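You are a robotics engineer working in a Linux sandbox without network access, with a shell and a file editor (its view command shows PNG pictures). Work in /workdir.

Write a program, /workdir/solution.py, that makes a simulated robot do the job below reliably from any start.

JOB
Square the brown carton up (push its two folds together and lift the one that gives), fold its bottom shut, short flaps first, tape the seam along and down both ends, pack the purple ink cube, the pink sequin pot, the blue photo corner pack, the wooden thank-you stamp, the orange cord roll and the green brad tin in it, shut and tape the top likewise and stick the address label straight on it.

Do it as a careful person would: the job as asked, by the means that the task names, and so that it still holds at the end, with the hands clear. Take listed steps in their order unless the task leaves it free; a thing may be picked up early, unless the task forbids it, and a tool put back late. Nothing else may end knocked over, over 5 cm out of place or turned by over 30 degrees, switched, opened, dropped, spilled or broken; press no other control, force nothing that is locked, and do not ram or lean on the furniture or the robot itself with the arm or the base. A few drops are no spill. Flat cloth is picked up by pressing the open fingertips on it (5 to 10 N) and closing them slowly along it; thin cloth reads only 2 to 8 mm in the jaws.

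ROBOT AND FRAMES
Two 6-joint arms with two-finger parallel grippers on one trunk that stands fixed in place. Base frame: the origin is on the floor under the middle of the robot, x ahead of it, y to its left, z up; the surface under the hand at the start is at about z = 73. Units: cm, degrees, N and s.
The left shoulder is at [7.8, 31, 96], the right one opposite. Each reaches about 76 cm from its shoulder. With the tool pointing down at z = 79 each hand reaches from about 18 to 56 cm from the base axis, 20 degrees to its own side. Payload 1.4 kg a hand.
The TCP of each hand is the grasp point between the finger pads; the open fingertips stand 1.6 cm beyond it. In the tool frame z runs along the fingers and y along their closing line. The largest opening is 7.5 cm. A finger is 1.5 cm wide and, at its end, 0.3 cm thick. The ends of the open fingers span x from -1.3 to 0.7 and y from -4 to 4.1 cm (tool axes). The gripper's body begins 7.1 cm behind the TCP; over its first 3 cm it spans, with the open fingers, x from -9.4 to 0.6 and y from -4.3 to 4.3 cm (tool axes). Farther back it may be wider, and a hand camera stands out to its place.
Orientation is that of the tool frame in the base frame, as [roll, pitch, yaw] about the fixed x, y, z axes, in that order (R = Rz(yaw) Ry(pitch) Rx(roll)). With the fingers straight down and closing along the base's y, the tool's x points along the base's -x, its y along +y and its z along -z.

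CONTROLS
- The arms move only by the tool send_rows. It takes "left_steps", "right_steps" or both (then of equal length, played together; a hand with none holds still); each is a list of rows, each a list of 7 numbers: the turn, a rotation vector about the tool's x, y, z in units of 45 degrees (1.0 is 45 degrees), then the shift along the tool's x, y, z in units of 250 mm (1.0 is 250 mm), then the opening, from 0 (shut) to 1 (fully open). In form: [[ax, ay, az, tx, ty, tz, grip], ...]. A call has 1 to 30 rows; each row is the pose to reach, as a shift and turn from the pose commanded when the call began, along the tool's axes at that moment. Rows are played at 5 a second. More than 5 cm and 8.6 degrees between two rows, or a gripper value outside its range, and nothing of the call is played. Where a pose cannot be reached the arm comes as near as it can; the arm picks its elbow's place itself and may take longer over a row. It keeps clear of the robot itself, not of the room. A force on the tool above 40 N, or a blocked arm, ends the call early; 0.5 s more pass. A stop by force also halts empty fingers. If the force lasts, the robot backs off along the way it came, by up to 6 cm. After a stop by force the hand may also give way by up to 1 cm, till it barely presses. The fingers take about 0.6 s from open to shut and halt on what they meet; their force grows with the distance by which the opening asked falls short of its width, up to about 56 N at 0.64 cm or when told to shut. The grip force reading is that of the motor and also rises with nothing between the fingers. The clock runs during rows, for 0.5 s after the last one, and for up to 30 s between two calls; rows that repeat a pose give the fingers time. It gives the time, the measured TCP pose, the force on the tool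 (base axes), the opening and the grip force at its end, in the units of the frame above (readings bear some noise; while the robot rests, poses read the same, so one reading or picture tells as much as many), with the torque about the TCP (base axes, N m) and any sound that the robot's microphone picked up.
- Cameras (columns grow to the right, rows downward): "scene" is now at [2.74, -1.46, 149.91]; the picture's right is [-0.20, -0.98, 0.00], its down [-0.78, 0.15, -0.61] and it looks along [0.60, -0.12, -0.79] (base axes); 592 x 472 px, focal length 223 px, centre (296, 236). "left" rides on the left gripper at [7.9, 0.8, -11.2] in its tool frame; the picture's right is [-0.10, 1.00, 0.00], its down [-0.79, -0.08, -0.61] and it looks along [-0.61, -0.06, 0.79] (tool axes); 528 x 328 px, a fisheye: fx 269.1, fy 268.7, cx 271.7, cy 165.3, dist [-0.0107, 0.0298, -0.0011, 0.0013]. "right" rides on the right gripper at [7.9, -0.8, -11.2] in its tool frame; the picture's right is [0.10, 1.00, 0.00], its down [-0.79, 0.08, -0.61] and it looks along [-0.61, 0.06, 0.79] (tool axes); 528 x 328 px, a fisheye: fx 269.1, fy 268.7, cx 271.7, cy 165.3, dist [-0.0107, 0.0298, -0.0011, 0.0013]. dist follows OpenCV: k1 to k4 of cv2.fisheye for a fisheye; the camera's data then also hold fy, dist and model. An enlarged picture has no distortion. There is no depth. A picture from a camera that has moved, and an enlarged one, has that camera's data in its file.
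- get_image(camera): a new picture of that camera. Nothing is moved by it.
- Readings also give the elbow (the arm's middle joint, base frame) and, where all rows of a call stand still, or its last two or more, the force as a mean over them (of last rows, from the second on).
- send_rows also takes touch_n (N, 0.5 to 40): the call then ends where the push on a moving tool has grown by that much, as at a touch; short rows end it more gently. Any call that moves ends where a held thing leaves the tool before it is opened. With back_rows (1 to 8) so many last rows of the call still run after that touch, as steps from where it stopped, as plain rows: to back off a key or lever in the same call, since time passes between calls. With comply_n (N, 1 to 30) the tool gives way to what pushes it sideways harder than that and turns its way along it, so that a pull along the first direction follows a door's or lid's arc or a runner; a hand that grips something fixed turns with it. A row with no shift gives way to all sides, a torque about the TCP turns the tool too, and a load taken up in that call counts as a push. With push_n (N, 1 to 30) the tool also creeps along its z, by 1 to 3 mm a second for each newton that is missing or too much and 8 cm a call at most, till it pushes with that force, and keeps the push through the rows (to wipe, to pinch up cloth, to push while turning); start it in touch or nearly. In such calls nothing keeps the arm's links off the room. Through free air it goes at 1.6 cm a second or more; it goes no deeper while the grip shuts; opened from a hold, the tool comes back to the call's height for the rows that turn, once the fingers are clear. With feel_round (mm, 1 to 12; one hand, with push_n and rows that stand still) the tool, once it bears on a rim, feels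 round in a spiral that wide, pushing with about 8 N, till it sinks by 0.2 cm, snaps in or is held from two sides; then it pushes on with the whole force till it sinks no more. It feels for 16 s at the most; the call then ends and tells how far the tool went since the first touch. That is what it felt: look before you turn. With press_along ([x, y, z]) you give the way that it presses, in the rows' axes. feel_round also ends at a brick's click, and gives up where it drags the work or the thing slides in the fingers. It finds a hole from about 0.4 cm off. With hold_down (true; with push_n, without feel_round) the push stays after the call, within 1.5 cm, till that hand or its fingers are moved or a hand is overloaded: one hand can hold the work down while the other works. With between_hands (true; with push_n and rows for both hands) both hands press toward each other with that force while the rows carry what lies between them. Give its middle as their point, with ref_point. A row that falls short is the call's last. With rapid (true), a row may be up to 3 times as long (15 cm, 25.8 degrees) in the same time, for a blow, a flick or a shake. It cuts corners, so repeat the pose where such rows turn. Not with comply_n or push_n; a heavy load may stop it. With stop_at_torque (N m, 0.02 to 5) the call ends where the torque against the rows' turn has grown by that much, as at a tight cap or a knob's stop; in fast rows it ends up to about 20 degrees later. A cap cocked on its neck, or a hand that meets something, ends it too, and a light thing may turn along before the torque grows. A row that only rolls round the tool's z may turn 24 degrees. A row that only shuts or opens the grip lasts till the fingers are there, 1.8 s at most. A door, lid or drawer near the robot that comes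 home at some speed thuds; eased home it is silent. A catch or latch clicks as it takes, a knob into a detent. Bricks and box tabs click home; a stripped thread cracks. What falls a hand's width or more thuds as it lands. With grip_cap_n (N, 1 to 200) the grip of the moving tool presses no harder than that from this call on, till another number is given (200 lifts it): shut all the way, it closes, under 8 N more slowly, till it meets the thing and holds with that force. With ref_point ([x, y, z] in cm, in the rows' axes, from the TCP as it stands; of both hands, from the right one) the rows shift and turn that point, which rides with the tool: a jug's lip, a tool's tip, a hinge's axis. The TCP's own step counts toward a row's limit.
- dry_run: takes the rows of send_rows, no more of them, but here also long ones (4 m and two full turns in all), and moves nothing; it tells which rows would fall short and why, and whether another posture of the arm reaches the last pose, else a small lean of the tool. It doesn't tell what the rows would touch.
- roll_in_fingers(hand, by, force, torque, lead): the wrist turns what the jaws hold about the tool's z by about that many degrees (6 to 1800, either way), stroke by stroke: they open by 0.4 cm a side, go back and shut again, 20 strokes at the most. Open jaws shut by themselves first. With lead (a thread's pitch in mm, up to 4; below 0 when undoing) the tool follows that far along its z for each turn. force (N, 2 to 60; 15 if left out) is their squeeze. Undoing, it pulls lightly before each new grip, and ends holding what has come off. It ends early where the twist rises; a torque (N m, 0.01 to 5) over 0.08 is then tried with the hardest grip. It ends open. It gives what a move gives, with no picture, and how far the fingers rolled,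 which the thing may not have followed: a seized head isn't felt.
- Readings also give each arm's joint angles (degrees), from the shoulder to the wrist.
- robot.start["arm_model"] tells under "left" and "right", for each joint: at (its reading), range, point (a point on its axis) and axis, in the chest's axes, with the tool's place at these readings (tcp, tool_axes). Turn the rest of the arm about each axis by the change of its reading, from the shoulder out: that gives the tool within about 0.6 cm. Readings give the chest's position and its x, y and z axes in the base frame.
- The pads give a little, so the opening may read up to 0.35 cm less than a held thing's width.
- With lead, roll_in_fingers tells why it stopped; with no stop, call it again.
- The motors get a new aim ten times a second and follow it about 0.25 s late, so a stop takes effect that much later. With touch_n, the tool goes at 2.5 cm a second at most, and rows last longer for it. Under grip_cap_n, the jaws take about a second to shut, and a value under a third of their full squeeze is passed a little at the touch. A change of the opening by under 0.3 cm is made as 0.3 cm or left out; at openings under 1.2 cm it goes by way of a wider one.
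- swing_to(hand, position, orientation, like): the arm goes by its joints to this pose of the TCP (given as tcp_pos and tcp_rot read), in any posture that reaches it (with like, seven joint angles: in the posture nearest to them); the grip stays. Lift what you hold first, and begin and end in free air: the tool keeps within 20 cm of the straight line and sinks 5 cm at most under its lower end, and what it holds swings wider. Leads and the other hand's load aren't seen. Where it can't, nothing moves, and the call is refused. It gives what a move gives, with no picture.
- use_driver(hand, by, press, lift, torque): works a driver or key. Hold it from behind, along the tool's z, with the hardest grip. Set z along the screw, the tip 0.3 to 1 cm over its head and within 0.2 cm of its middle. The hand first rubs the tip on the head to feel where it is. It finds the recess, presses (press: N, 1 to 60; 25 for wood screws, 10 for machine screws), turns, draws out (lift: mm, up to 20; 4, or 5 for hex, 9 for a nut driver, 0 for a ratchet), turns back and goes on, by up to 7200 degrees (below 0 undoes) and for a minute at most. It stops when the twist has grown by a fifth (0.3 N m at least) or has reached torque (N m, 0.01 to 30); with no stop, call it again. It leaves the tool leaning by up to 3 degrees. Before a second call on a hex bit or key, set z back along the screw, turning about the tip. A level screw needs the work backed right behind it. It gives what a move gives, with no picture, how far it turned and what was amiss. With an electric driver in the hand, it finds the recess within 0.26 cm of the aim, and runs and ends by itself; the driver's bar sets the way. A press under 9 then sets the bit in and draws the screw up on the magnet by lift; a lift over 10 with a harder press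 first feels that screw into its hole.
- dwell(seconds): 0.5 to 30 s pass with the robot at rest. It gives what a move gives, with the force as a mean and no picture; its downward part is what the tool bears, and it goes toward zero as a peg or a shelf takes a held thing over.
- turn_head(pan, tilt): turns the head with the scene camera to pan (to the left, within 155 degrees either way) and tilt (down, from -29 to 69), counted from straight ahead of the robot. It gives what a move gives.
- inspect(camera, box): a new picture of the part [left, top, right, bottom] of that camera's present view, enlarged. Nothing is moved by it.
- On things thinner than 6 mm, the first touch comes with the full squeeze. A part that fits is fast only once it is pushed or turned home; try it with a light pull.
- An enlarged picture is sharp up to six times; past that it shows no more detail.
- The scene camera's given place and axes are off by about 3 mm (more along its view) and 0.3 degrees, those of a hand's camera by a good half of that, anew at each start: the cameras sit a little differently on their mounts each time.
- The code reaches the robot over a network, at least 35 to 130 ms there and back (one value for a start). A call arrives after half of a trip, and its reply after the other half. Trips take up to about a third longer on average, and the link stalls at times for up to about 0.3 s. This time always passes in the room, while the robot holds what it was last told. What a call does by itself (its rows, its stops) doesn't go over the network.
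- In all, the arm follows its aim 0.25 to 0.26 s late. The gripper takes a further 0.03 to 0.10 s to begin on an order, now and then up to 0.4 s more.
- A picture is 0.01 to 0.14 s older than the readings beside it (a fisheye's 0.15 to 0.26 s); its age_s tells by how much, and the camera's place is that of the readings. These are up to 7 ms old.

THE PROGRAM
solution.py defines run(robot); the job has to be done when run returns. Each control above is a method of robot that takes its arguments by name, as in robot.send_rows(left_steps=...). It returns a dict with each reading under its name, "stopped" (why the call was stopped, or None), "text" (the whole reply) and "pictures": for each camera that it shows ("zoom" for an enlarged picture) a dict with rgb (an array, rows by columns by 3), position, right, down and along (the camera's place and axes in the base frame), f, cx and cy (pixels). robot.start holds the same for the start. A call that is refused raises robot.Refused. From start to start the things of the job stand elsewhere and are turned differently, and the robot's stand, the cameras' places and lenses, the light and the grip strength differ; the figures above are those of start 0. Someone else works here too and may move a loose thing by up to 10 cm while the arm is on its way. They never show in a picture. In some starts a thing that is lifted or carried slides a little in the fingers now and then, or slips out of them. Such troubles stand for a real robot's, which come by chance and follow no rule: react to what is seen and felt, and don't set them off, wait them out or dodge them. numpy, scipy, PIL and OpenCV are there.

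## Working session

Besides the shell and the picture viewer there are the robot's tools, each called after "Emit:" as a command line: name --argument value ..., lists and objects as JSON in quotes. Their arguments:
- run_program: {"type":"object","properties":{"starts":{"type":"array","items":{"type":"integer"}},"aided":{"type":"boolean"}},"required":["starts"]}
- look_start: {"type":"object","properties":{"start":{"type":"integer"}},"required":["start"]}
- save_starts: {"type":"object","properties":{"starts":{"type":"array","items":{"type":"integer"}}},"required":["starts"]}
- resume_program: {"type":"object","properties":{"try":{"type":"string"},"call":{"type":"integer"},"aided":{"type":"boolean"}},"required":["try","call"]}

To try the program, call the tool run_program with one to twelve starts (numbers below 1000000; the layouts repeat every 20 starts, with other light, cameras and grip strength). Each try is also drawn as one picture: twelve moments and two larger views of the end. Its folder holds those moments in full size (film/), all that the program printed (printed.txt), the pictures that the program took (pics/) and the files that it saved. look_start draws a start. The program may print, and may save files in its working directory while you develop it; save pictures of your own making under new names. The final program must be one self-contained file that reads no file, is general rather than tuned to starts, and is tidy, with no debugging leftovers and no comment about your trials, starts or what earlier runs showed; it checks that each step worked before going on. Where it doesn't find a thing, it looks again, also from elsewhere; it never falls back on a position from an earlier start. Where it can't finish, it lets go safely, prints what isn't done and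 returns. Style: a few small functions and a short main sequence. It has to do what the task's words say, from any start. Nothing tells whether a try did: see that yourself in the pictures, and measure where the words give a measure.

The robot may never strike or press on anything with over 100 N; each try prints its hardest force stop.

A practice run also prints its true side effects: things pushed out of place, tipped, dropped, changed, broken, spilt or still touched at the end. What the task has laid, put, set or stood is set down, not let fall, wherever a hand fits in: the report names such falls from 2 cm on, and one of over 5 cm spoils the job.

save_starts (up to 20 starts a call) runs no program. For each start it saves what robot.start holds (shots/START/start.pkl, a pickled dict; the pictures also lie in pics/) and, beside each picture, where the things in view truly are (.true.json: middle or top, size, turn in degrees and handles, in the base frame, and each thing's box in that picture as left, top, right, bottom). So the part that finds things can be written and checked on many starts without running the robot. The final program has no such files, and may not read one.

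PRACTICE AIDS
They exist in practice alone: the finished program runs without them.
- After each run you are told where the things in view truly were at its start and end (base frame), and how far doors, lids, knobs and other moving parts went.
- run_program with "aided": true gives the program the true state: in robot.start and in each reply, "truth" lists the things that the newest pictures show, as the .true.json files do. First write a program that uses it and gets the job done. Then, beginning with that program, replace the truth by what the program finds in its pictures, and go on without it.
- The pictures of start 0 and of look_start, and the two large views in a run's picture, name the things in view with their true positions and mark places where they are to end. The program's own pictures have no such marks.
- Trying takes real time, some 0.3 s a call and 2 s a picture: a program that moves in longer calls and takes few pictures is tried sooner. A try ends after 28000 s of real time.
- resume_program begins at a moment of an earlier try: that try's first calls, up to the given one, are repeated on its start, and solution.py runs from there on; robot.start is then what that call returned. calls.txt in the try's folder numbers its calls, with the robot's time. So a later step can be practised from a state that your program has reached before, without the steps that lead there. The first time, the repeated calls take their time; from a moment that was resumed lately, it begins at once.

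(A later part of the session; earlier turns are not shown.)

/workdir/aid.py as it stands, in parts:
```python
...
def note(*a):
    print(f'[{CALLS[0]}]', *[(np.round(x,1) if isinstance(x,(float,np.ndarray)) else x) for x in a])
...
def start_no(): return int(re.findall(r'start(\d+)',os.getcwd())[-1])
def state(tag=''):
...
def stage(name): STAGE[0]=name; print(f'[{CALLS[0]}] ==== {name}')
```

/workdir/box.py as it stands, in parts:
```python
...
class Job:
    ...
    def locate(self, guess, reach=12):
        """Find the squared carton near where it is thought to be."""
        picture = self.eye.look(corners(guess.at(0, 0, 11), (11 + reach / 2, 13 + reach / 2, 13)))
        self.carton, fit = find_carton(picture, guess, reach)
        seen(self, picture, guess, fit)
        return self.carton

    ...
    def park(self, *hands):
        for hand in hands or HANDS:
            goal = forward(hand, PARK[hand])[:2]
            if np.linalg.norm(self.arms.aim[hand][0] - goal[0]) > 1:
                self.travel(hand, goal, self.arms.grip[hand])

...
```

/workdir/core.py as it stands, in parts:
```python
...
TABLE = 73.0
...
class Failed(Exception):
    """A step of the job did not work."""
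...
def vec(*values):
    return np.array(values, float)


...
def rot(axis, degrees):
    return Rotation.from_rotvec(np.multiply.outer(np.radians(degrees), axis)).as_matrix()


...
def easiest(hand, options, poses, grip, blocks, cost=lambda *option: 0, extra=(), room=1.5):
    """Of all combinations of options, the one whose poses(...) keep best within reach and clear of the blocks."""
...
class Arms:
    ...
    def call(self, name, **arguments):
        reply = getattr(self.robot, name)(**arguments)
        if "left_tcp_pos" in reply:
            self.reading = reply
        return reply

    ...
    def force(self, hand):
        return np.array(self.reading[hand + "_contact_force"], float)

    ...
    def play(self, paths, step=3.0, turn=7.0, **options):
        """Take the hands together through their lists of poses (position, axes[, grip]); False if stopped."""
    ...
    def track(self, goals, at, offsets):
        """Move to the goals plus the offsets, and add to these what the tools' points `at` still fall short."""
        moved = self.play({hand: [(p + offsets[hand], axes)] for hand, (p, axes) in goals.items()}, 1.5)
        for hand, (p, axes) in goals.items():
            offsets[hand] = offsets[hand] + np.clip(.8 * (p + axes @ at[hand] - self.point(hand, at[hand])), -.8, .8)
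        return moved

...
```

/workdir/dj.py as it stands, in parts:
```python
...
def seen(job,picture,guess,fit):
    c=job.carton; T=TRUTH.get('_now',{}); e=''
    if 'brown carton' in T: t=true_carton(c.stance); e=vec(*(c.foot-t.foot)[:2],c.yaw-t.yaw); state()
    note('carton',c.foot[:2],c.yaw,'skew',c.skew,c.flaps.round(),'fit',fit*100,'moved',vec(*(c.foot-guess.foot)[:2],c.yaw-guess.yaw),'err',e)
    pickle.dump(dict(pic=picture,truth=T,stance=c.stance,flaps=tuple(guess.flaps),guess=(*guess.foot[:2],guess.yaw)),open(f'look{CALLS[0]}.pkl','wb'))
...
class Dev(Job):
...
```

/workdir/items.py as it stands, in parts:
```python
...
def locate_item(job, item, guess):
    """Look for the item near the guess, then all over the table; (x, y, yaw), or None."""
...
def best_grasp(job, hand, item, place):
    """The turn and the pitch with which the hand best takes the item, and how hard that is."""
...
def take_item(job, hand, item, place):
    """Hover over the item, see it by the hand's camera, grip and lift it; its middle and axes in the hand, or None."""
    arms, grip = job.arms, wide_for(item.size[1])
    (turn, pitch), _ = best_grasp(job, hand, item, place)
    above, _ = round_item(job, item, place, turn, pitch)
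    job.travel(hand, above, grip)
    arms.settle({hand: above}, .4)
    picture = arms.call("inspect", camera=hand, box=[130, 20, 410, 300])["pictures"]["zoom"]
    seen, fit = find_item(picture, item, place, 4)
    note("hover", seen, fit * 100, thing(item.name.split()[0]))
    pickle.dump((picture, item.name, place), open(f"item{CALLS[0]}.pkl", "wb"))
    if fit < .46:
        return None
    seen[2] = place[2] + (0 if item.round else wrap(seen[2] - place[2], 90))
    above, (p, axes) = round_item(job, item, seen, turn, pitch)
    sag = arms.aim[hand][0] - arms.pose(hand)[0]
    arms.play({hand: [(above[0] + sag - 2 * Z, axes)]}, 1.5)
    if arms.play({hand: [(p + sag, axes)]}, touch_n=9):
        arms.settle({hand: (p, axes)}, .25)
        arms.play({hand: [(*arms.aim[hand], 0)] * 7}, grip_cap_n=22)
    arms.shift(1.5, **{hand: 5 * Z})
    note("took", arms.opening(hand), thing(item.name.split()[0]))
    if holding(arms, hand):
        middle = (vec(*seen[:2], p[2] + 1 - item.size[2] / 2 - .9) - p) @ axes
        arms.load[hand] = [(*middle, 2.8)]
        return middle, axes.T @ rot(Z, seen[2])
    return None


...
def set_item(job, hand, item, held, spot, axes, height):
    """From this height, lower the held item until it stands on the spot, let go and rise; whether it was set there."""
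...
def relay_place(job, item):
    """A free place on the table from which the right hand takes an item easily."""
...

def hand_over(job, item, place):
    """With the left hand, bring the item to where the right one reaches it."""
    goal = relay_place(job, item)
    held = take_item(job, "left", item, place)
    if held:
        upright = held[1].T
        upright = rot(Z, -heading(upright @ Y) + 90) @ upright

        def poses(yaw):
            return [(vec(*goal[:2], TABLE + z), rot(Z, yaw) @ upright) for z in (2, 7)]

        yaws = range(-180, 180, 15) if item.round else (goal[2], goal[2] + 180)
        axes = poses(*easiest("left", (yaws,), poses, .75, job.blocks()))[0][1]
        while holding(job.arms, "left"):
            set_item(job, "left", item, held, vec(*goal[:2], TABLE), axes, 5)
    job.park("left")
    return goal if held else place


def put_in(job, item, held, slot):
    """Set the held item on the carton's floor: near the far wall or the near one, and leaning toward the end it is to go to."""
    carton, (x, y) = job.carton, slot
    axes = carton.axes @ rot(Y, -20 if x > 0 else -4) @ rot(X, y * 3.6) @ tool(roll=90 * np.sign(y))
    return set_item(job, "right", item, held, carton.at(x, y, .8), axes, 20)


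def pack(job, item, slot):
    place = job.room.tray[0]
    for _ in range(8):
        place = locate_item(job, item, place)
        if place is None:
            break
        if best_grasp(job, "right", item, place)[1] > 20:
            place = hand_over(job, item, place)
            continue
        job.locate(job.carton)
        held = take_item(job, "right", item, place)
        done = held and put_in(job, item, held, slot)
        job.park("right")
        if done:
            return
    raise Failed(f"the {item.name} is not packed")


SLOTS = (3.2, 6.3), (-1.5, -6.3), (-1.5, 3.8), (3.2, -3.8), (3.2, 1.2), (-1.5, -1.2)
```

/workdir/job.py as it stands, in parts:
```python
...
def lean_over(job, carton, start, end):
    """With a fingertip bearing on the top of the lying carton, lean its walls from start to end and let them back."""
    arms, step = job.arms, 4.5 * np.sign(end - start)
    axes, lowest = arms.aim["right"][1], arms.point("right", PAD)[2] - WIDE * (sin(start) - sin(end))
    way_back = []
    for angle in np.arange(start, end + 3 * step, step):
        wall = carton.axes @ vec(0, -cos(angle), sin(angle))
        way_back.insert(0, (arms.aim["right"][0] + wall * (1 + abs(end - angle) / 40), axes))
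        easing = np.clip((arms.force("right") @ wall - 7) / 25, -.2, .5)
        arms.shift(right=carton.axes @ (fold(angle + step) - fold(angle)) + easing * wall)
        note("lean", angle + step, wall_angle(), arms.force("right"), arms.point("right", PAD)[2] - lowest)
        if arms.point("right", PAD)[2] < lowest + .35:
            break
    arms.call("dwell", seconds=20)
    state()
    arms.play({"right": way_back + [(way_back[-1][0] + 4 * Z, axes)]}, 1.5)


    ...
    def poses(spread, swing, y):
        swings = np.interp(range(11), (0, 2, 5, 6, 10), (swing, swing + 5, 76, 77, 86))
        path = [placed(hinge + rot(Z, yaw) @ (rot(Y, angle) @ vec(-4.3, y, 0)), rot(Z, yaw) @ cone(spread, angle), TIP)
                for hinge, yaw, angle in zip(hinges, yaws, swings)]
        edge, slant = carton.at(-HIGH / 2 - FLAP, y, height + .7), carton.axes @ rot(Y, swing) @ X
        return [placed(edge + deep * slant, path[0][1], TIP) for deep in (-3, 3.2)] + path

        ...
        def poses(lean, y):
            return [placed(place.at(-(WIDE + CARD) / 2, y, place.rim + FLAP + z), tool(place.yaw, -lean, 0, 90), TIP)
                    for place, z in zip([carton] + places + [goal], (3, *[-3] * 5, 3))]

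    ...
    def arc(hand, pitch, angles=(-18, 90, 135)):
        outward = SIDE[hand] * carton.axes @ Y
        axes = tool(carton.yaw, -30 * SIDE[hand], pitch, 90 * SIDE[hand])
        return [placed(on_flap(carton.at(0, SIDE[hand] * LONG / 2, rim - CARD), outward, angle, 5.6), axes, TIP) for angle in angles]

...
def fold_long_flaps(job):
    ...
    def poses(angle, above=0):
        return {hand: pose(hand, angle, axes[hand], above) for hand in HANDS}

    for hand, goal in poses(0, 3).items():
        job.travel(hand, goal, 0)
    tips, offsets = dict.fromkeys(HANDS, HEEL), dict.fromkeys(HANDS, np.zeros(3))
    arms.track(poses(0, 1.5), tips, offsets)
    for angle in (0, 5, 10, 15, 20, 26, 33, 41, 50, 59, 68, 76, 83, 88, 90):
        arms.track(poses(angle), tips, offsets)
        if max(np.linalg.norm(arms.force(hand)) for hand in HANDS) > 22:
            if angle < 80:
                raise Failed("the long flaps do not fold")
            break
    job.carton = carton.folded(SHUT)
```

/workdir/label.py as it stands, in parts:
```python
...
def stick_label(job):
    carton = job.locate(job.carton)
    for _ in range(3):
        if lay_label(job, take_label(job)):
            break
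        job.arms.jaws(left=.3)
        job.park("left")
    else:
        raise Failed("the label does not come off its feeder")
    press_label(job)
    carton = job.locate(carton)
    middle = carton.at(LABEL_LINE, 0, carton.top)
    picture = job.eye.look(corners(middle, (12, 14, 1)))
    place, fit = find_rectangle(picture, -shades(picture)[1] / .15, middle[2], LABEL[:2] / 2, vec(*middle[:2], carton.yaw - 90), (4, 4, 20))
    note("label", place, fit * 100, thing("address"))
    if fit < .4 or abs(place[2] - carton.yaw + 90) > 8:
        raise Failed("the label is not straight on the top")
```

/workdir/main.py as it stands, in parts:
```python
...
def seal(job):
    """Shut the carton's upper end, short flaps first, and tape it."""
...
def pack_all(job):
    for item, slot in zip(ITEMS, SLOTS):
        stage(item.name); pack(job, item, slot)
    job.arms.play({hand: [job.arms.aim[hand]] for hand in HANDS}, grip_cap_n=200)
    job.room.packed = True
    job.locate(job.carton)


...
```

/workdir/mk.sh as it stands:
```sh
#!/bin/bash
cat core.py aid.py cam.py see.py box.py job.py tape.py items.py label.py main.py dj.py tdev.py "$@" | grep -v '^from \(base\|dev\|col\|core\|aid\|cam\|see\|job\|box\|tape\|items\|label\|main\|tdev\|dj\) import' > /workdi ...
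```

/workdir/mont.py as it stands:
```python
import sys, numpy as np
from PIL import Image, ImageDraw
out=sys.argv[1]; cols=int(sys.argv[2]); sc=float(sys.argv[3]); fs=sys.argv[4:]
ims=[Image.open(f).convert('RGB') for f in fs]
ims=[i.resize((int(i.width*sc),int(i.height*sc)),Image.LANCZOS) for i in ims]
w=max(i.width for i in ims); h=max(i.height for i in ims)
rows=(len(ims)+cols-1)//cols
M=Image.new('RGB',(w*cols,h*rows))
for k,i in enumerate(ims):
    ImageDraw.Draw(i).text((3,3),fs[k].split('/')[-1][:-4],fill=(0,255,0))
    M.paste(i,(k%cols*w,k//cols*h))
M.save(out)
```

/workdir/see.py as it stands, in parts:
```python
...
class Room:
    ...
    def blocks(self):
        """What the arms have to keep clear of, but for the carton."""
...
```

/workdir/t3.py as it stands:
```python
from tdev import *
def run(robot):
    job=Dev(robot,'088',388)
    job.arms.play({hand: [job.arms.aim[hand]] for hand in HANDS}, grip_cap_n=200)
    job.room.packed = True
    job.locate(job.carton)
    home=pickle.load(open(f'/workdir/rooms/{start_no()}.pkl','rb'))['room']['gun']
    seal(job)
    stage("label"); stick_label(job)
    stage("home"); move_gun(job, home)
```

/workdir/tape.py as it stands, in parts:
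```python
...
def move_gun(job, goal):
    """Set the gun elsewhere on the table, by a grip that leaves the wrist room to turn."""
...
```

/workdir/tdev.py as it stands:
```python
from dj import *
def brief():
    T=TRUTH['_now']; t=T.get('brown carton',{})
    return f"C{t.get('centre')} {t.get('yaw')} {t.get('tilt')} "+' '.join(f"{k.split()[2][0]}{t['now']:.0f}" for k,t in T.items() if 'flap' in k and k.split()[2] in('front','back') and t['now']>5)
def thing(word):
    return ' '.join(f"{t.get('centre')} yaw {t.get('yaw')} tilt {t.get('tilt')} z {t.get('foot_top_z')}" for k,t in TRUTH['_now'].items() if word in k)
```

Emit:
resume_program --try "088_start1" --call 388 --aided true

```text
start 1: the program crashed; ended at 955 s after 63 calls; force stops 0; side effects: swap carton back top is still touched; swap carton front top is still touched; picture: runs/089_start1/film.png
truly, at the start (base frame, cm): brown carton middle [41.7, -12.7, 73.2], turned -106.0 degrees; purple ink cube middle [35.2, 30.9, 74.6], turned -102.0 degrees; brown carton inside top [37.4, -11.5, 80.8], turned -106.0 degrees; pink sequin pot middle [34.1, 23.4, 74.8], turned -97.0 degrees; blue photo corner pack middle [33.0, 15.9, 74.7], turned -101.0 degrees; wooden thank-you stamp middle [42.7, 29.8, 74.7], turned -96.0 degrees; orange cord roll middle [41.6, 22.3, 74.9], turned -100.0 degrees; green brad tin middle [40.5, 14.8, 74.5], turned -95.0 degrees; address label middle [55.6, 11.2, 80.5], turned -80.0 degrees; brown carton left bottom flap middle [34.5, -7.0, 73.8], turned to 0.0 degrees (shut 90.0, open 0.0); brown carton front bottom flap middle [33.2, -10.2, 73.2], turned to 0.0 degrees (shut 90.0, open 0.0); brown carton left wall middle [42.7, -9.3, 73.8],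 turned to 2.0 degrees (shut 90.0, open 0.0); brown carton back bottom flap middle [29.0, -24.6, 74.1], turned to 0.0 degrees (shut 90.0, open 0.0); supplies tray middle [37.9, 22.8, 73.5], turned -98.0 degrees; brown carton back wall middle [37.5, -27.1, 74.1], turned to 178.0 degrees (shut 90.0, open 0.0); brown carton left top flap middle [50.8, -11.7, 73.8], turned to 0.0 degrees (shut 90.0, open 0.0)
truly, at the end (base frame, cm): brown carton middle [48.4, -13.3, 78.2], turned -53.0 degrees; purple ink cube middle [40.9, -11.2, 74.9], turned -48.0 degrees; brown carton inside top [42.2, -17.9, 73.8], turned -53.0 degrees; pink sequin pot middle [42.3, -26.2, 75.7], turned -124.0 degrees; blue photo corner pack middle [37.7, -15.9, 75.0], turned 123.0 degrees; wooden thank-you stamp middle [47.2, -18.3, 75.0], turned 36.0 degrees; orange cord roll middle [43.5, -14.0, 75.1], turned 177.0 degrees; green brad tin middle [42.0, -20.6, 74.6], turned -68.0 degrees; address label middle [55.6, 11.2, 80.5], turned -80.0 degrees; brown carton back top flap middle [36.9, -22.2, 87.0], turned to 12.8 degrees (shut 90.0, open 0.0); brown carton front top flap middle [47.0, -14.3, 86.7], turned to 26.4 degrees (shut 90.0, open 0.0); brown carton left top flap middle [37.9, -12.0, 82.9], turned to 89.7 degrees (shut 90.0, open 0.0); brown carton right top flap middle [46.7, -24.0, 83.5], turned to 81.4 degrees (shut 90.0, open 0.0); brown carton back wall middle [36.2, -22.7, 78.2], turned to 91.1 degrees (shut 90.0, open 0.0); brown carton left wall middle [35.6, -9.0, 78.2], turned to 88.9 degrees (shut 90.0, open 0.0); brown carton right wall middle [49.0, -26.9, 78.2], turned to 88.9 degrees (shut 90.0, open 0.0)
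truly, parts that move: brown carton left bottom flap turns from 90 (shut) to 0 (open) degrees: 0 at the start, 0 to 90 on the way, 89.7 at the end; brown carton front bottom flap turns from 90 (shut) to 0 (open) degrees: 0 at the start, 0 to 90.3 on the way, 90 at the end; brown carton left wall turns from 90 (shut) to 0 (open) degrees: 2 at the start, 2 to 89 on the way, 88.9 at the end; brown carton back bottom flap turns from 90 (shut) to 0 (open) degrees: 0 at the start, 0 to 90.2 on the way, 90 at the end; brown carton back wall turns from 90 (shut) to 0 (open) degrees: 178 at the start, 91 to 178 on the way, 91.1 at the end; brown carton left top flap turns from 90 (shut) to 0 (open) degrees: 0 at the start, -2.5 to 148.5 on the way, 89.7 at the end; window handle turns from 0 (shut) to 90 (open) degrees: 0 at the start, 0 to 0 on the way, 0 at the end; brown carton back top flap turns from 90 (shut) to 0 (open) degrees: 0.3 at the start, -1.3 to 12.8 on the way, 12.8 at the end
[390]  C[48.2, -23.2, 78.2] yaw-82 tilt90 w 88.9
[390] carton [ 39.9 -24.6] 9.5 skew 0.7 [ 4.  0. -0.  4.] fit 89.1 moved [-0.5  0.2  2.5] err [-0.7 -0.4  1.5]
[390] ==== slide
[390] easiest left (40, 3) margin 27.0 gap 9.6
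[398]  C[48.5, -15.3, 78.2] yaw-89 tilt90 w 88.9
[398] carton [ 40.3 -15.8] 1.8 skew 0.8 [ 3.  2. -3.  4.] fit 85.6 moved [-0.7 -0.3  1.8] err [-0.5 -0.4  0.8]
[398] ==== short
[398] easiest left (0,) margin 45.0 gap 2.6
[398] easiest right (0,) margin 18.0 gap 2.6
[415] 90 [ 0.5 -0.3  3.5] [-0.7 -2.3  3.4] [-0.1 -0.5 -0.1] [ 0.2  0.7 -0.2]
[415]  C[48.6, -15.3, 78.2] yaw-89 tilt90 ltf=98 rtf=94 lbf=90 w 88.9
[422] 140 [ 1.7 -3.9  4.1] [-0.1  8.9  8.5] [-0.2  1.  -0.5] [ 0.3 -2.5 -1.3]
[422]  C[48.6, -15.4, 78.2] yaw-89 tilt90 ltf=148 rtf=133 lbf=90 rbf=90 w 88.9
[430]  C[48.6, -15.4, 78.2] yaw-89 tilt90 rtf=80 w 88.9
[430] carton [ 40.5 -16.1] 1.8 skew 1.6 [ 3.  2. 89. 94.] fit 79.3 moved [ 0.2 -0.3  0. ] err [-0.4 -0.6  0.8]
[430] ==== slide
[430] easiest left (40, 3) margin 40.0 gap 6.9
[439]  C[48.3, -12.9, 78.2] yaw-53 tilt90 w 88.9
[439] carton [ 41.7 -17.9] 37.5 skew 1.1 [-1.  2. 86. 87.] fit 88.6 moved [-0.3  0.6  0.5] err [-0.5 -0.4  0.5]
[439] ==== long
[439] easiest right (0, -8) margin 13.0 gap 12.0
Traceback (most recent call last):
  File "solution.py", line 1588, in run
    seal(job)
    ~~~~^^^^^
  File "solution.py", line 1507, in seal
    stage("long"); fold_long_flaps(job)
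                   ~~~~~~~~~~~~~~~^^^^^
  File "solution.py", line 1003, in fold_long_flaps
    raise Failed("the long flaps do not fold")
<run_path>.Failed: the long flaps do not fold
```

```bash
cd /workdir && python3 mont.py /tmp/m.png 2 1 $(ls runs/089_start1/film/*.png | tail -4); ls runs/089_start1/film; tail -14 runs/089_start1/calls.txt
```

```text
00_479s.png
01_505s.png
02_536s.png
03_600s.png
04_636s.png
05_671s.png
06_713s.png
07_759s.png
08_803s.png
09_900s.png
10_948s.png
11_955s.png
438 933.5 s send_rows
439 933.6 s inspect
440 940.7 s send_rows
441 942.5 s send_rows
442 948.0 s send_rows
443 948.7 s send_rows
444 949.7 s send_rows
445 950.5 s send_rows
446 951.2 s send_rows
447 952.0 s send_rows
448 952.7 s send_rows
449 953.5 s send_rows
450 954.5 s send_rows
451 955.4 s send_rows
```

View /workdir/runs/089_start1/film.png

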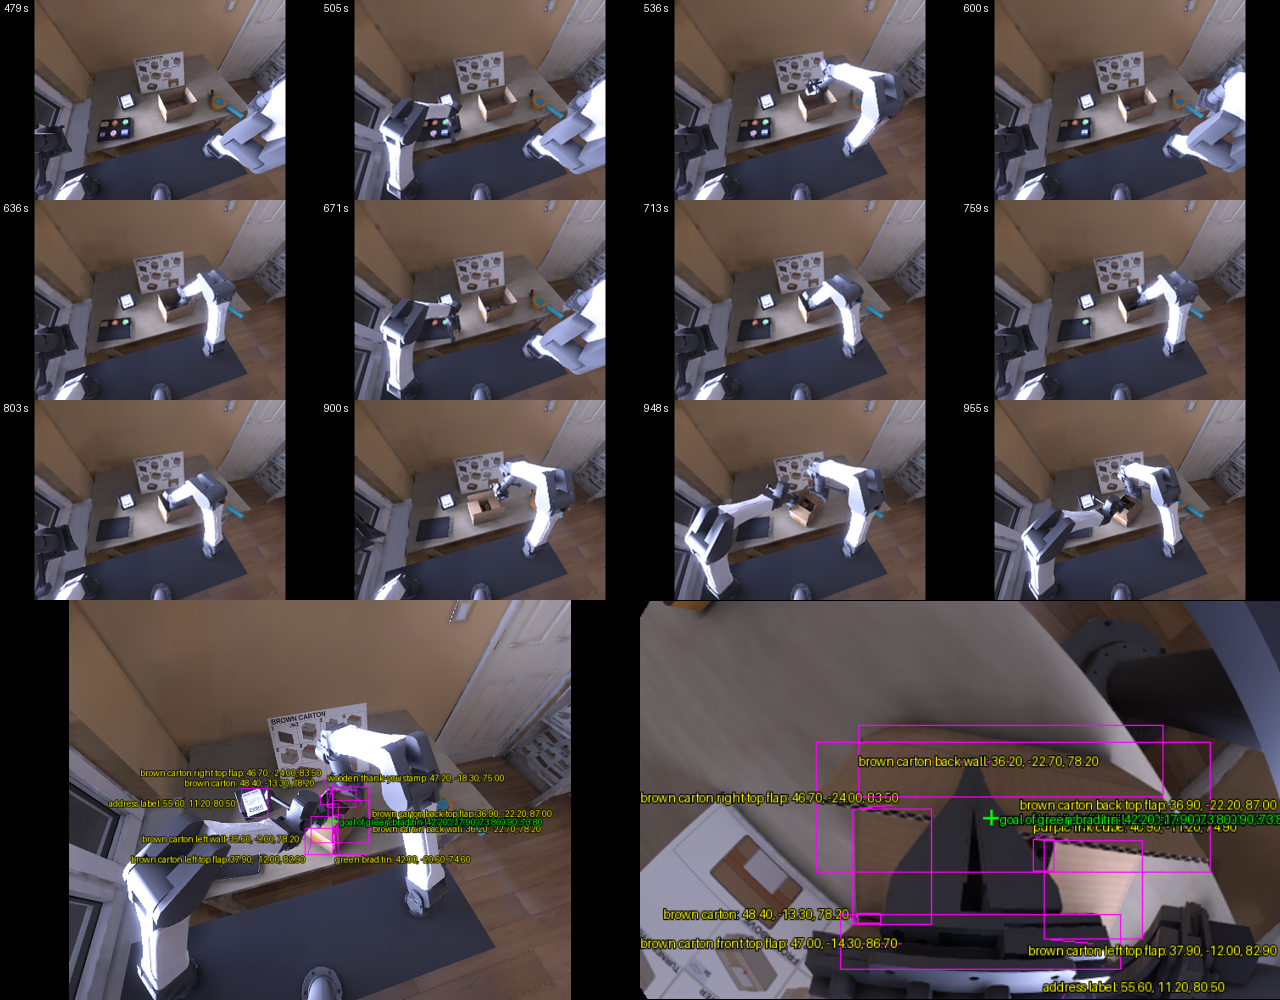

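```bash
cd /workdir && python3 - <<'E'
s=open('job.py').read()
s=s.replace('''            break
    arms.call("dwell", seconds=20)
    arms.play({hand: arc(''','''            break
    for _ in range(3):
        arms.call("dwell", seconds=30)
    state()
    arms.play({hand: arc(''')
s=s.replace('''        arms.track(poses(angle), tips, offsets)
''','''        arms.track(poses(angle), tips, offsets)
        if angle in (20, 33, 50, 76, 90): note(angle, arms.force("left"), arms.force("right"), brief())
''')
open('job.py','w').write(s)
E
./mk.sh t3.py
```

```text
(no output)
```

Emit:
resume_program --try "088_start1" --call 388 --aided true

```text
start 1: the program crashed; ended at 1027 s after 65 calls; force stops 0; side effects: swap carton back top is still touched; swap carton front top is still touched; picture: runs/090_start1/film.png
truly, at the start (base frame, cm): brown carton middle [41.7, -12.7, 73.2], turned -106.0 degrees; purple ink cube middle [35.2, 30.9, 74.6], turned -102.0 degrees; brown carton inside top [37.4, -11.5, 80.8], turned -106.0 degrees; pink sequin pot middle [34.1, 23.4, 74.8], turned -97.0 degrees; blue photo corner pack middle [33.0, 15.9, 74.7], turned -101.0 degrees; wooden thank-you stamp middle [42.7, 29.8, 74.7], turned -96.0 degrees; orange cord roll middle [41.6, 22.3, 74.9], turned -100.0 degrees; green brad tin middle [40.5, 14.8, 74.5], turned -95.0 degrees; address label middle [55.6, 11.2, 80.5], turned -80.0 degrees; brown carton left bottom flap middle [34.5, -7.0, 73.8], turned to 0.0 degrees (shut 90.0, open 0.0); brown carton front bottom flap middle [33.2, -10.2, 73.2], turned to 0.0 degrees (shut 90.0, open 0.0); brown carton left wall middle [42.7, -9.3, 73.8], turned to 2.0 degrees (shut 90.0, open 0.0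); brown carton back bottom flap middle [29.0, -24.6, 74.1], turned to 0.0 degrees (shut 90.0, open 0.0); supplies tray middle [37.9, 22.8, 73.5], turned -98.0 degrees; brown carton back wall middle [37.5, -27.1, 74.1], turned to 178.0 degrees (shut 90.0, open 0.0); brown carton left top flap middle [50.8, -11.7, 73.8], turned to 0.0 degrees (shut 90.0, open 0.0)
truly, at the end (base frame, cm): brown carton middle [48.5, -13.4, 78.2], turned -54.0 degrees; purple ink cube middle [41.0, -11.2, 74.9], turned -50.0 degrees; brown carton inside top [42.4, -17.9, 73.8], turned -54.0 degrees; pink sequin pot middle [43.0, -27.1, 75.7], turned -139.0 degrees; wooden thank-you stamp middle [47.3, -18.3, 74.9], turned 36.0 degrees; green brad tin middle [42.1, -20.6, 74.6], turned -69.0 degrees; address label middle [55.6, 11.2, 80.5], turned -80.0 degrees; brown carton back top flap middle [37.1, -22.1, 87.0], turned to 14.2 degrees (shut 90.0, open 0.0); brown carton front top flap middle [47.1, -14.5, 86.7], turned to 28.7 degrees (shut 90.0, open 0.0); brown carton left top flap middle [38.1, -12.1, 82.9], turned to 89.6 degrees (shut 90.0, open 0.0); brown carton right top flap middle [46.8, -24.0, 83.4], turned to 82.1 degrees (shut 90.0, open 0.0); brown carton back wall middle [36.3, -22.7, 78.2], turned to 91.1 degrees (shut 90.0, open 0.0); brown carton left wall middle [35.8, -9.0, 78.2], turned to 88.9 degrees (shut 90.0, open 0.0); brown carton right wall middle [49.1, -27.0, 78.2], turned to 88.9 degrees (shut 90.0, open 0.0); brown carton front bottom flap middle [45.5, -15.6, 73.2], turned to 90.0 degrees (shut 90.0, open 0.0); brown carton right bottom flap middle [46.8, -24.0, 73.5], turned to 89.7 degrees (shut 90.0, open 0.0)
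truly, parts that move: brown carton left bottom flap turns from 90 (shut) to 0 (open) degrees: 0 at the start, 0 to 89.9 on the way, 89.7 at the end; brown carton front bottom flap turns from 90 (shut) to 0 (open) degrees: 0 at the start, 0 to 90.2 on the way, 90 at the end; brown carton left wall turns from 90 (shut) to 0 (open) degrees: 2 at the start, 2 to 89 on the way, 88.9 at the end; brown carton back bottom flap turns from 90 (shut) to 0 (open) degrees: 0 at the start, 0 to 90 on the way, 90 at the end; brown carton back wall turns from 90 (shut) to 0 (open) degrees: 178 at the start, 91 to 178 on the way, 91.1 at the end; brown carton left top flap turns from 90 (shut) to 0 (open) degrees: 0 at the start, -1.4 to 148.3 on the way, 89.6 at the end; window handle turns from 0 (shut) to 90 (open) degrees: 0 at the start, 0 to 0 on the way, 0 at the end; brown carton back top flap turns from 90 (shut) to 0 (open) degrees: -0.7 at the start, -1.3 to 14.2 on the way, 14.2 at the end
[390]  C[48.2, -23.2, 78.2] yaw-82 tilt90 rbf=90 bbf=90 w 88.9
[390] carton [ 40.  -24.6] 8.4 skew 1.1 [ 1.  1. -2.  4.] fit 89.1 moved [-0.5  0.3  1.5] err [-0.7 -0.3  0.4]
[390] ==== slide
[390] easiest left (40, 3) margin 27.0 gap 9.8
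[398]  C[48.6, -15.6, 78.2] yaw-89 tilt90 w 88.9
[398] carton [ 40.5 -16.2] 1.5 skew 0.4 [ 3.  2. -3.  5.] fit 84.0 moved [-0.5 -0.7  1.5] err [-0.5 -0.5  0.5]
[398] ==== short
[398] easiest left (0,) margin 44.0 gap 2.6
[398] easiest right (0,) margin 17.0 gap 2.6
[415] 90 [ 2.4 -0.7  2.9] [-1.1 -2.   4.6] [-0.1 -0.5 -0.1] [ 0.1  0.7 -0.2]
[415]  C[48.7, -15.6, 78.2] yaw-89 tilt90 ltf=100 rtf=93 lbf=90 rbf=90 fbf=90 w 88.9
[422] 140 [ 3. -5.  2.] [-1.5  8.4  9.4] [-0.1  1.  -0.5] [ 0.4 -2.5 -1.2]
[422]  C[48.7, -15.8, 78.2] yaw-88 tilt90 ltf=148 rtf=133 lbf=90 rbf=90 bbf=90 fbf=90 w 88.9
[425]  C[48.7, -15.9, 78.2] yaw-89 tilt90 ltf=148 rtf=134 lbf=90 rbf=90 bbf=90 fbf=90 w 89.0
[432]  C[48.7, -15.9, 78.2] yaw-89 tilt90 rtf=81 w 89.0
[432] carton [ 40.5 -16.5] 2.0 skew 1.0 [ 3.  1. 86. 92.] fit 78.7 moved [ 0.  -0.3  0.5] err [-0.5 -0.5  1. ]
[432] ==== slide
[432] easiest left (40, 3) margin 40.0 gap 6.9
[441]  C[48.5, -13.0, 78.2] yaw-53 tilt90 w 89.0
[441] carton [ 41.9 -18. ] 37.0 skew 0.8 [-2.  2. 87. 87.] fit 88.6 moved [-0.1  0.5  0. ] err [-0.5 -0.4  0. ]
[441] ==== long
[441] easiest right (0, -8) margin 13.0 gap 11.8
[450] 20 [-0.4  4.4  9.3] [-3.  -2.8  3.5] C[48.6, -13.4, 78.2] -54.0 90 f18 f90
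[452] 33 [ 0.   9.4 13.2] [-2.1 -1.8 15.8] C[48.5, -13.4, 78.2] -54.0 90 b12 f26 f90
Traceback (most recent call last):
  File "solution.py", line 1591, in run
    seal(job)
    ~~~~^^^^^
  File "solution.py", line 1510, in seal
    stage("long"); fold_long_flaps(job)
                   ~~~~~~~~~~~~~~~^^^^^
  File "solution.py", line 1006, in fold_long_flaps
    raise Failed("the long flaps do not fold")
<run_path>.Failed: the long flaps do not fold
```

```bash
cd /workdir && python3 - <<'E'
s=open('job.py').read()
s=s.replace('''    for _ in range(3):
        arms.call("dwell", seconds=30)
    state()
''','''    arms.call("dwell", seconds=20)
''')
open('job.py','w').write(s)
s=open('items.py').read()
a=s.index('def hand_over'); b=s.index('def put_in')
s=s[:a]+'''def hand_over(job, item, place):
    """With the left hand, bring the item to where the right one reaches it; its new place, or None."""
    goal, arrived = relay_place(job, item), False
    held = take_item(job, "left", item, place)
    if held:
        def poses(yaw):
            return [(vec(*goal[:2], TABLE + z), rot(Z, yaw) @ held[1].T) for z in (2, 7)]

        yaws = range(-180, 180, 15) if item.round else (goal[2], goal[2] + 180)
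        axes = poses(*easiest("left", (yaws,), poses, .75, job.blocks()))[0][1]
        arrived = set_item(job, "left", item, held, vec(*goal[:2], TABLE), axes, 5)
    job.park("left")
    return goal if arrived else None


'''+s[b:]
a=s.index('def pack('); b=s.index('SLOTS =')
s=s[:a]+'''def pack(job, item, slot):
    place, last = None, job.room.tray[0]
    for _ in range(10):
        last = place = locate_item(job, item, last) if place is None else place
        if place is None:
            break
        if best_grasp(job, "right", item, place)[1] > 20:
            place = hand_over(job, item, place)
            continue
        job.locate(job.carton)
        held, place = take_item(job, "right", item, place), None
        done = held and put_in(job, item, held, slot)
        job.park("right")
        if done:
            return
    raise Failed(f"the {item.name} is not packed")


'''+s[b:]
s=s.replace("    if fit < .46:\n        return None\n    seen[2]","    if fit < .42:\n        return None\n    seen[2]")
open('items.py','w').write(s)
E
cat > t3.py <<'E'
from tdev import *
def run(robot):
    job=Dev(robot,'086',258)
    pack_all(job)
    home=pickle.load(open(f'/workdir/rooms/{start_no()}.pkl','rb'))['room']['gun']
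    seal(job)
    stage("label"); stick_label(job)
    stage("home"); move_gun(job, home)
E
./mk.sh t3.py
```

```text
(no output)
```

Emit:
resume_program --try "086_start1" --call 258 --aided true

```text
start 1: the program crashed; ended at 1147 s after 312 calls; force stops 0; side effects: swap carton front top is still touched; swap gun is still touched; picture: runs/091_start1/film.png
truly, at the start (base frame, cm): brown carton middle [41.7, -12.7, 73.2], turned -106.0 degrees; purple ink cube middle [35.2, 30.9, 74.6], turned -102.0 degrees; brown carton inside top [37.4, -11.5, 80.8], turned -106.0 degrees; pink sequin pot middle [34.1, 23.4, 74.8], turned -97.0 degrees; blue photo corner pack middle [33.0, 15.9, 74.7], turned -101.0 degrees; wooden thank-you stamp middle [42.7, 29.8, 74.7], turned -96.0 degrees; orange cord roll middle [41.6, 22.3, 74.9], turned -100.0 degrees; green brad tin middle [40.5, 14.8, 74.5], turned -95.0 degrees; address label middle [55.6, 11.2, 80.5], turned -80.0 degrees; brown carton left bottom flap middle [34.5, -7.0, 73.8], turned to 0.0 degrees (shut 90.0, open 0.0); brown carton front bottom flap middle [33.2, -10.2, 73.2], turned to 0.0 degrees (shut 90.0, open 0.0); brown carton left wall middle [42.7, -9.3, 73.8], turned to 2.0 degrees (shut 90.0, open 0.0); brown carton back bottom flap middle [29.0, -24.6, 74.1], turned to 0.0 degrees (shut 90.0, open 0.0); supplies tray middle [37.9, 22.8, 73.5], turned -98.0 degrees; brown carton back wall middle [37.5, -27.1, 74.1], turned to 178.0 degrees (shut 90.0, open 0.0); brown carton left top flap middle [50.8, -11.7, 73.8], turned to 0.0 degrees (shut 90.0, open 0.0)
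truly, at the end (base frame, cm): brown carton middle [44.3, -11.4, 78.2], turned -27.0 degrees; purple ink cube middle [37.0, -12.6, 74.9], turned -113.0 degrees; brown carton inside top [40.8, -18.2, 73.8], turned -27.0 degrees; pink sequin pot middle [45.7, -22.9, 75.1], turned 61.0 degrees; blue photo corner pack middle [36.3, -18.5, 75.0], turned 157.0 degrees; wooden thank-you stamp middle [46.1, -16.9, 75.0], turned -28.0 degrees; orange cord roll middle [42.0, -14.3, 74.9], turned -105.0 degrees; green brad tin middle [41.6, -20.6, 74.6], turned 2.0 degrees; address label middle [55.6, 11.2, 80.5], turned -80.0 degrees; brown carton front top flap middle [42.6, -14.8, 83.2], turned to 91.5 degrees (shut 90.0, open 0.0); teal tape gun middle [26.9, -9.1, 91.8], turned -59.0 degrees; brown carton right top flap middle [47.5, -21.8, 81.9], turned to 104.6 degrees (shut 90.0, open 0.0); brown carton right wall middle [50.8, -23.4, 78.2], turned to 89.1 degrees (shut 90.0, open 0.0); brown carton left top flap middle [33.2, -14.3, 80.0], turned to 138.5 degrees (shut 90.0, open 0.0); brown carton back top flap middle [38.0, -24.0, 86.9], turned to 19.8 degrees (shut 90.0, open 0.0); brown carton right bottom flap middle [47.4, -21.7, 73.5], turned to 89.8 degrees (shut 90.0, open 0.0)
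truly, parts that move: brown carton left bottom flap turns from 90 (shut) to 0 (open) degrees: 0 at the start, 0 to 90 on the way, 89.7 at the end; brown carton front bottom flap turns from 90 (shut) to 0 (open) degrees: 0 at the start, 0 to 90.3 on the way, 90.1 at the end; brown carton left wall turns from 90 (shut) to 0 (open) degrees: 2 at the start, 2 to 89.1 on the way, 89.1 at the end; brown carton back bottom flap turns from 90 (shut) to 0 (open) degrees: 0 at the start, 0 to 90.2 on the way, 90 at the end; brown carton back wall turns from 90 (shut) to 0 (open) degrees: 178 at the start, 91 to 178 on the way, 91 at the end; brown carton left top flap turns from 90 (shut) to 0 (open) degrees: 0 at the start, -1.6 to 149.4 on the way, 138.5 at the end; window handle turns from 0 (shut) to 90 (open) degrees: 0 at the start, 0 to 0 on the way, 0 at the end; brown carton back top flap turns from 90 (shut) to 0 (open) degrees: 0.3 at the start, -1.5 to 90.3 on the way, 19.8 at the end
  1.3] F [-1. -2.  7.] C[44.3, -11.4, 78.2] -27.0 90 f9
[554] 14 -0.7 err [ 0.2 -2.   4.3] true [2.2 7.6 1.1] F [-0.  2. 16.] C[44.3, -11.4, 78.2] -27.0 90 f9
[555] 12.6 -0.7 err [-0.8 -2.4  4.2] true [0.9 5.9 1.3] F [-1.  1. 12.] C[44.3, -11.4, 78.2] -27.0 90 f9
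[556] 12.6 -0.7 err [-2.  -3.4  4.3] true [-0.6  5.2  1.3] F [ 1.  0. 12.] C[44.3, -11.4, 78.2] -27.0 90 f9
[557] 12.6 -1.4 err [-2.  -3.7  4.9] true [-0.8  4.8  1.2] F [ 1.  2. 15.] C[44.3, -11.4, 78.2] -27.0 90 f9
[558] 12.6 -2.1 err [-2.1 -4.   5.6] true [-0.9  4.3  1.3] F [ 1.  1. 15.] C[44.3, -11.4, 78.2] -27.0 90 f9
[559] 12.6 -2.8 err [-2.2 -4.3  6.1] true [-1.2  4.1  1.2] F [ 2.  2. 16.] C[44.3, -11.4, 78.2] -27.0 90 f9
[560] 12.6 -3.5 err [-2.7 -4.6  6.2] true [-2.1  3.9  0.7] F [-1.  3. 18.] C[44.3, -11.4, 78.2] -27.0 90 f9
[561] 12.6 -4.2 err [-2.5 -4.6  6.6] true [-2.2  3.9  0.7] F [-2.  6. 16.] C[44.3, -11.4, 78.2] -27.0 90 f9
[562] 12.6 -4.9 err [-2.3 -4.6  7. ] true [-2.   3.8  0.6] F [ 0.  6. 19.] C[44.3, -11.4, 78.2] -27.0 90 f9
[563] 12.6 -4.9 err [-1.7 -4.9  6.9] true [-2.   3.7  0.7] F [-1.  8. 16.] C[44.3, -11.4, 78.2] -27.0 90 f9
[564] 12.6 -4.9 err [-1.1 -5.2  6.9] true [-2.   3.5  0.6] F [-2.  8. 16.] C[44.3, -11.4, 78.2] -27.0 90 f9
[565] 12.6 -4.9 err [-0.5 -5.5  6.9] true [-2.1  3.5  0.6] F [-3.  6. 16.] C[44.3, -11.4, 78.2] -27.0 90 f9
[566] 12.6 -4.9 err [ 0.1 -5.9  7. ] true [-2.1  3.4  0.5] F [-3.  4. 16.] C[44.3, -11.4, 78.2] -27.0 90 f9
[567] 12.6 -4.9 err [ 0.8 -6.3  7.1] true [-2.2  3.4  0.5] F [-1.  2. 14.] C[44.3, -11.4, 78.2] -27.0 90 f9
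[568] 13.1 -4.9 err [ 0.4 -3.8  6.4] true [-2.3  5.1  0.7] F [ 5. -8. 14.] C[44.3, -11.4, 78.2] -27.0 90 f9
[569] STOPPED ["right hand out of reach, approached as far as the arm can: row 3 (row 3: the arm would meet the robot's body; short by 1.0 cm and 0.0 degrees)"]
Traceback (most recent call last):
  File "solution.py", line 1583, in run
    seal(job)
    ~~~~^^^^^
  File "solution.py", line 1508, in seal
    stage("tape"); tape_seam(job)
                   ~~~~~~~~~^^^^^
  File "solution.py", line 1211, in tape_seam
    roller.go(y, z, FAR_TILT + 6)
    ~~~~~~~~~^^^^^^^^^^^^^^^^^^^^
  File "solution.py", line 1173, in go
    raise Failed("the tape gun was stopped")
<run_path>.Failed: the tape gun was stopped
```

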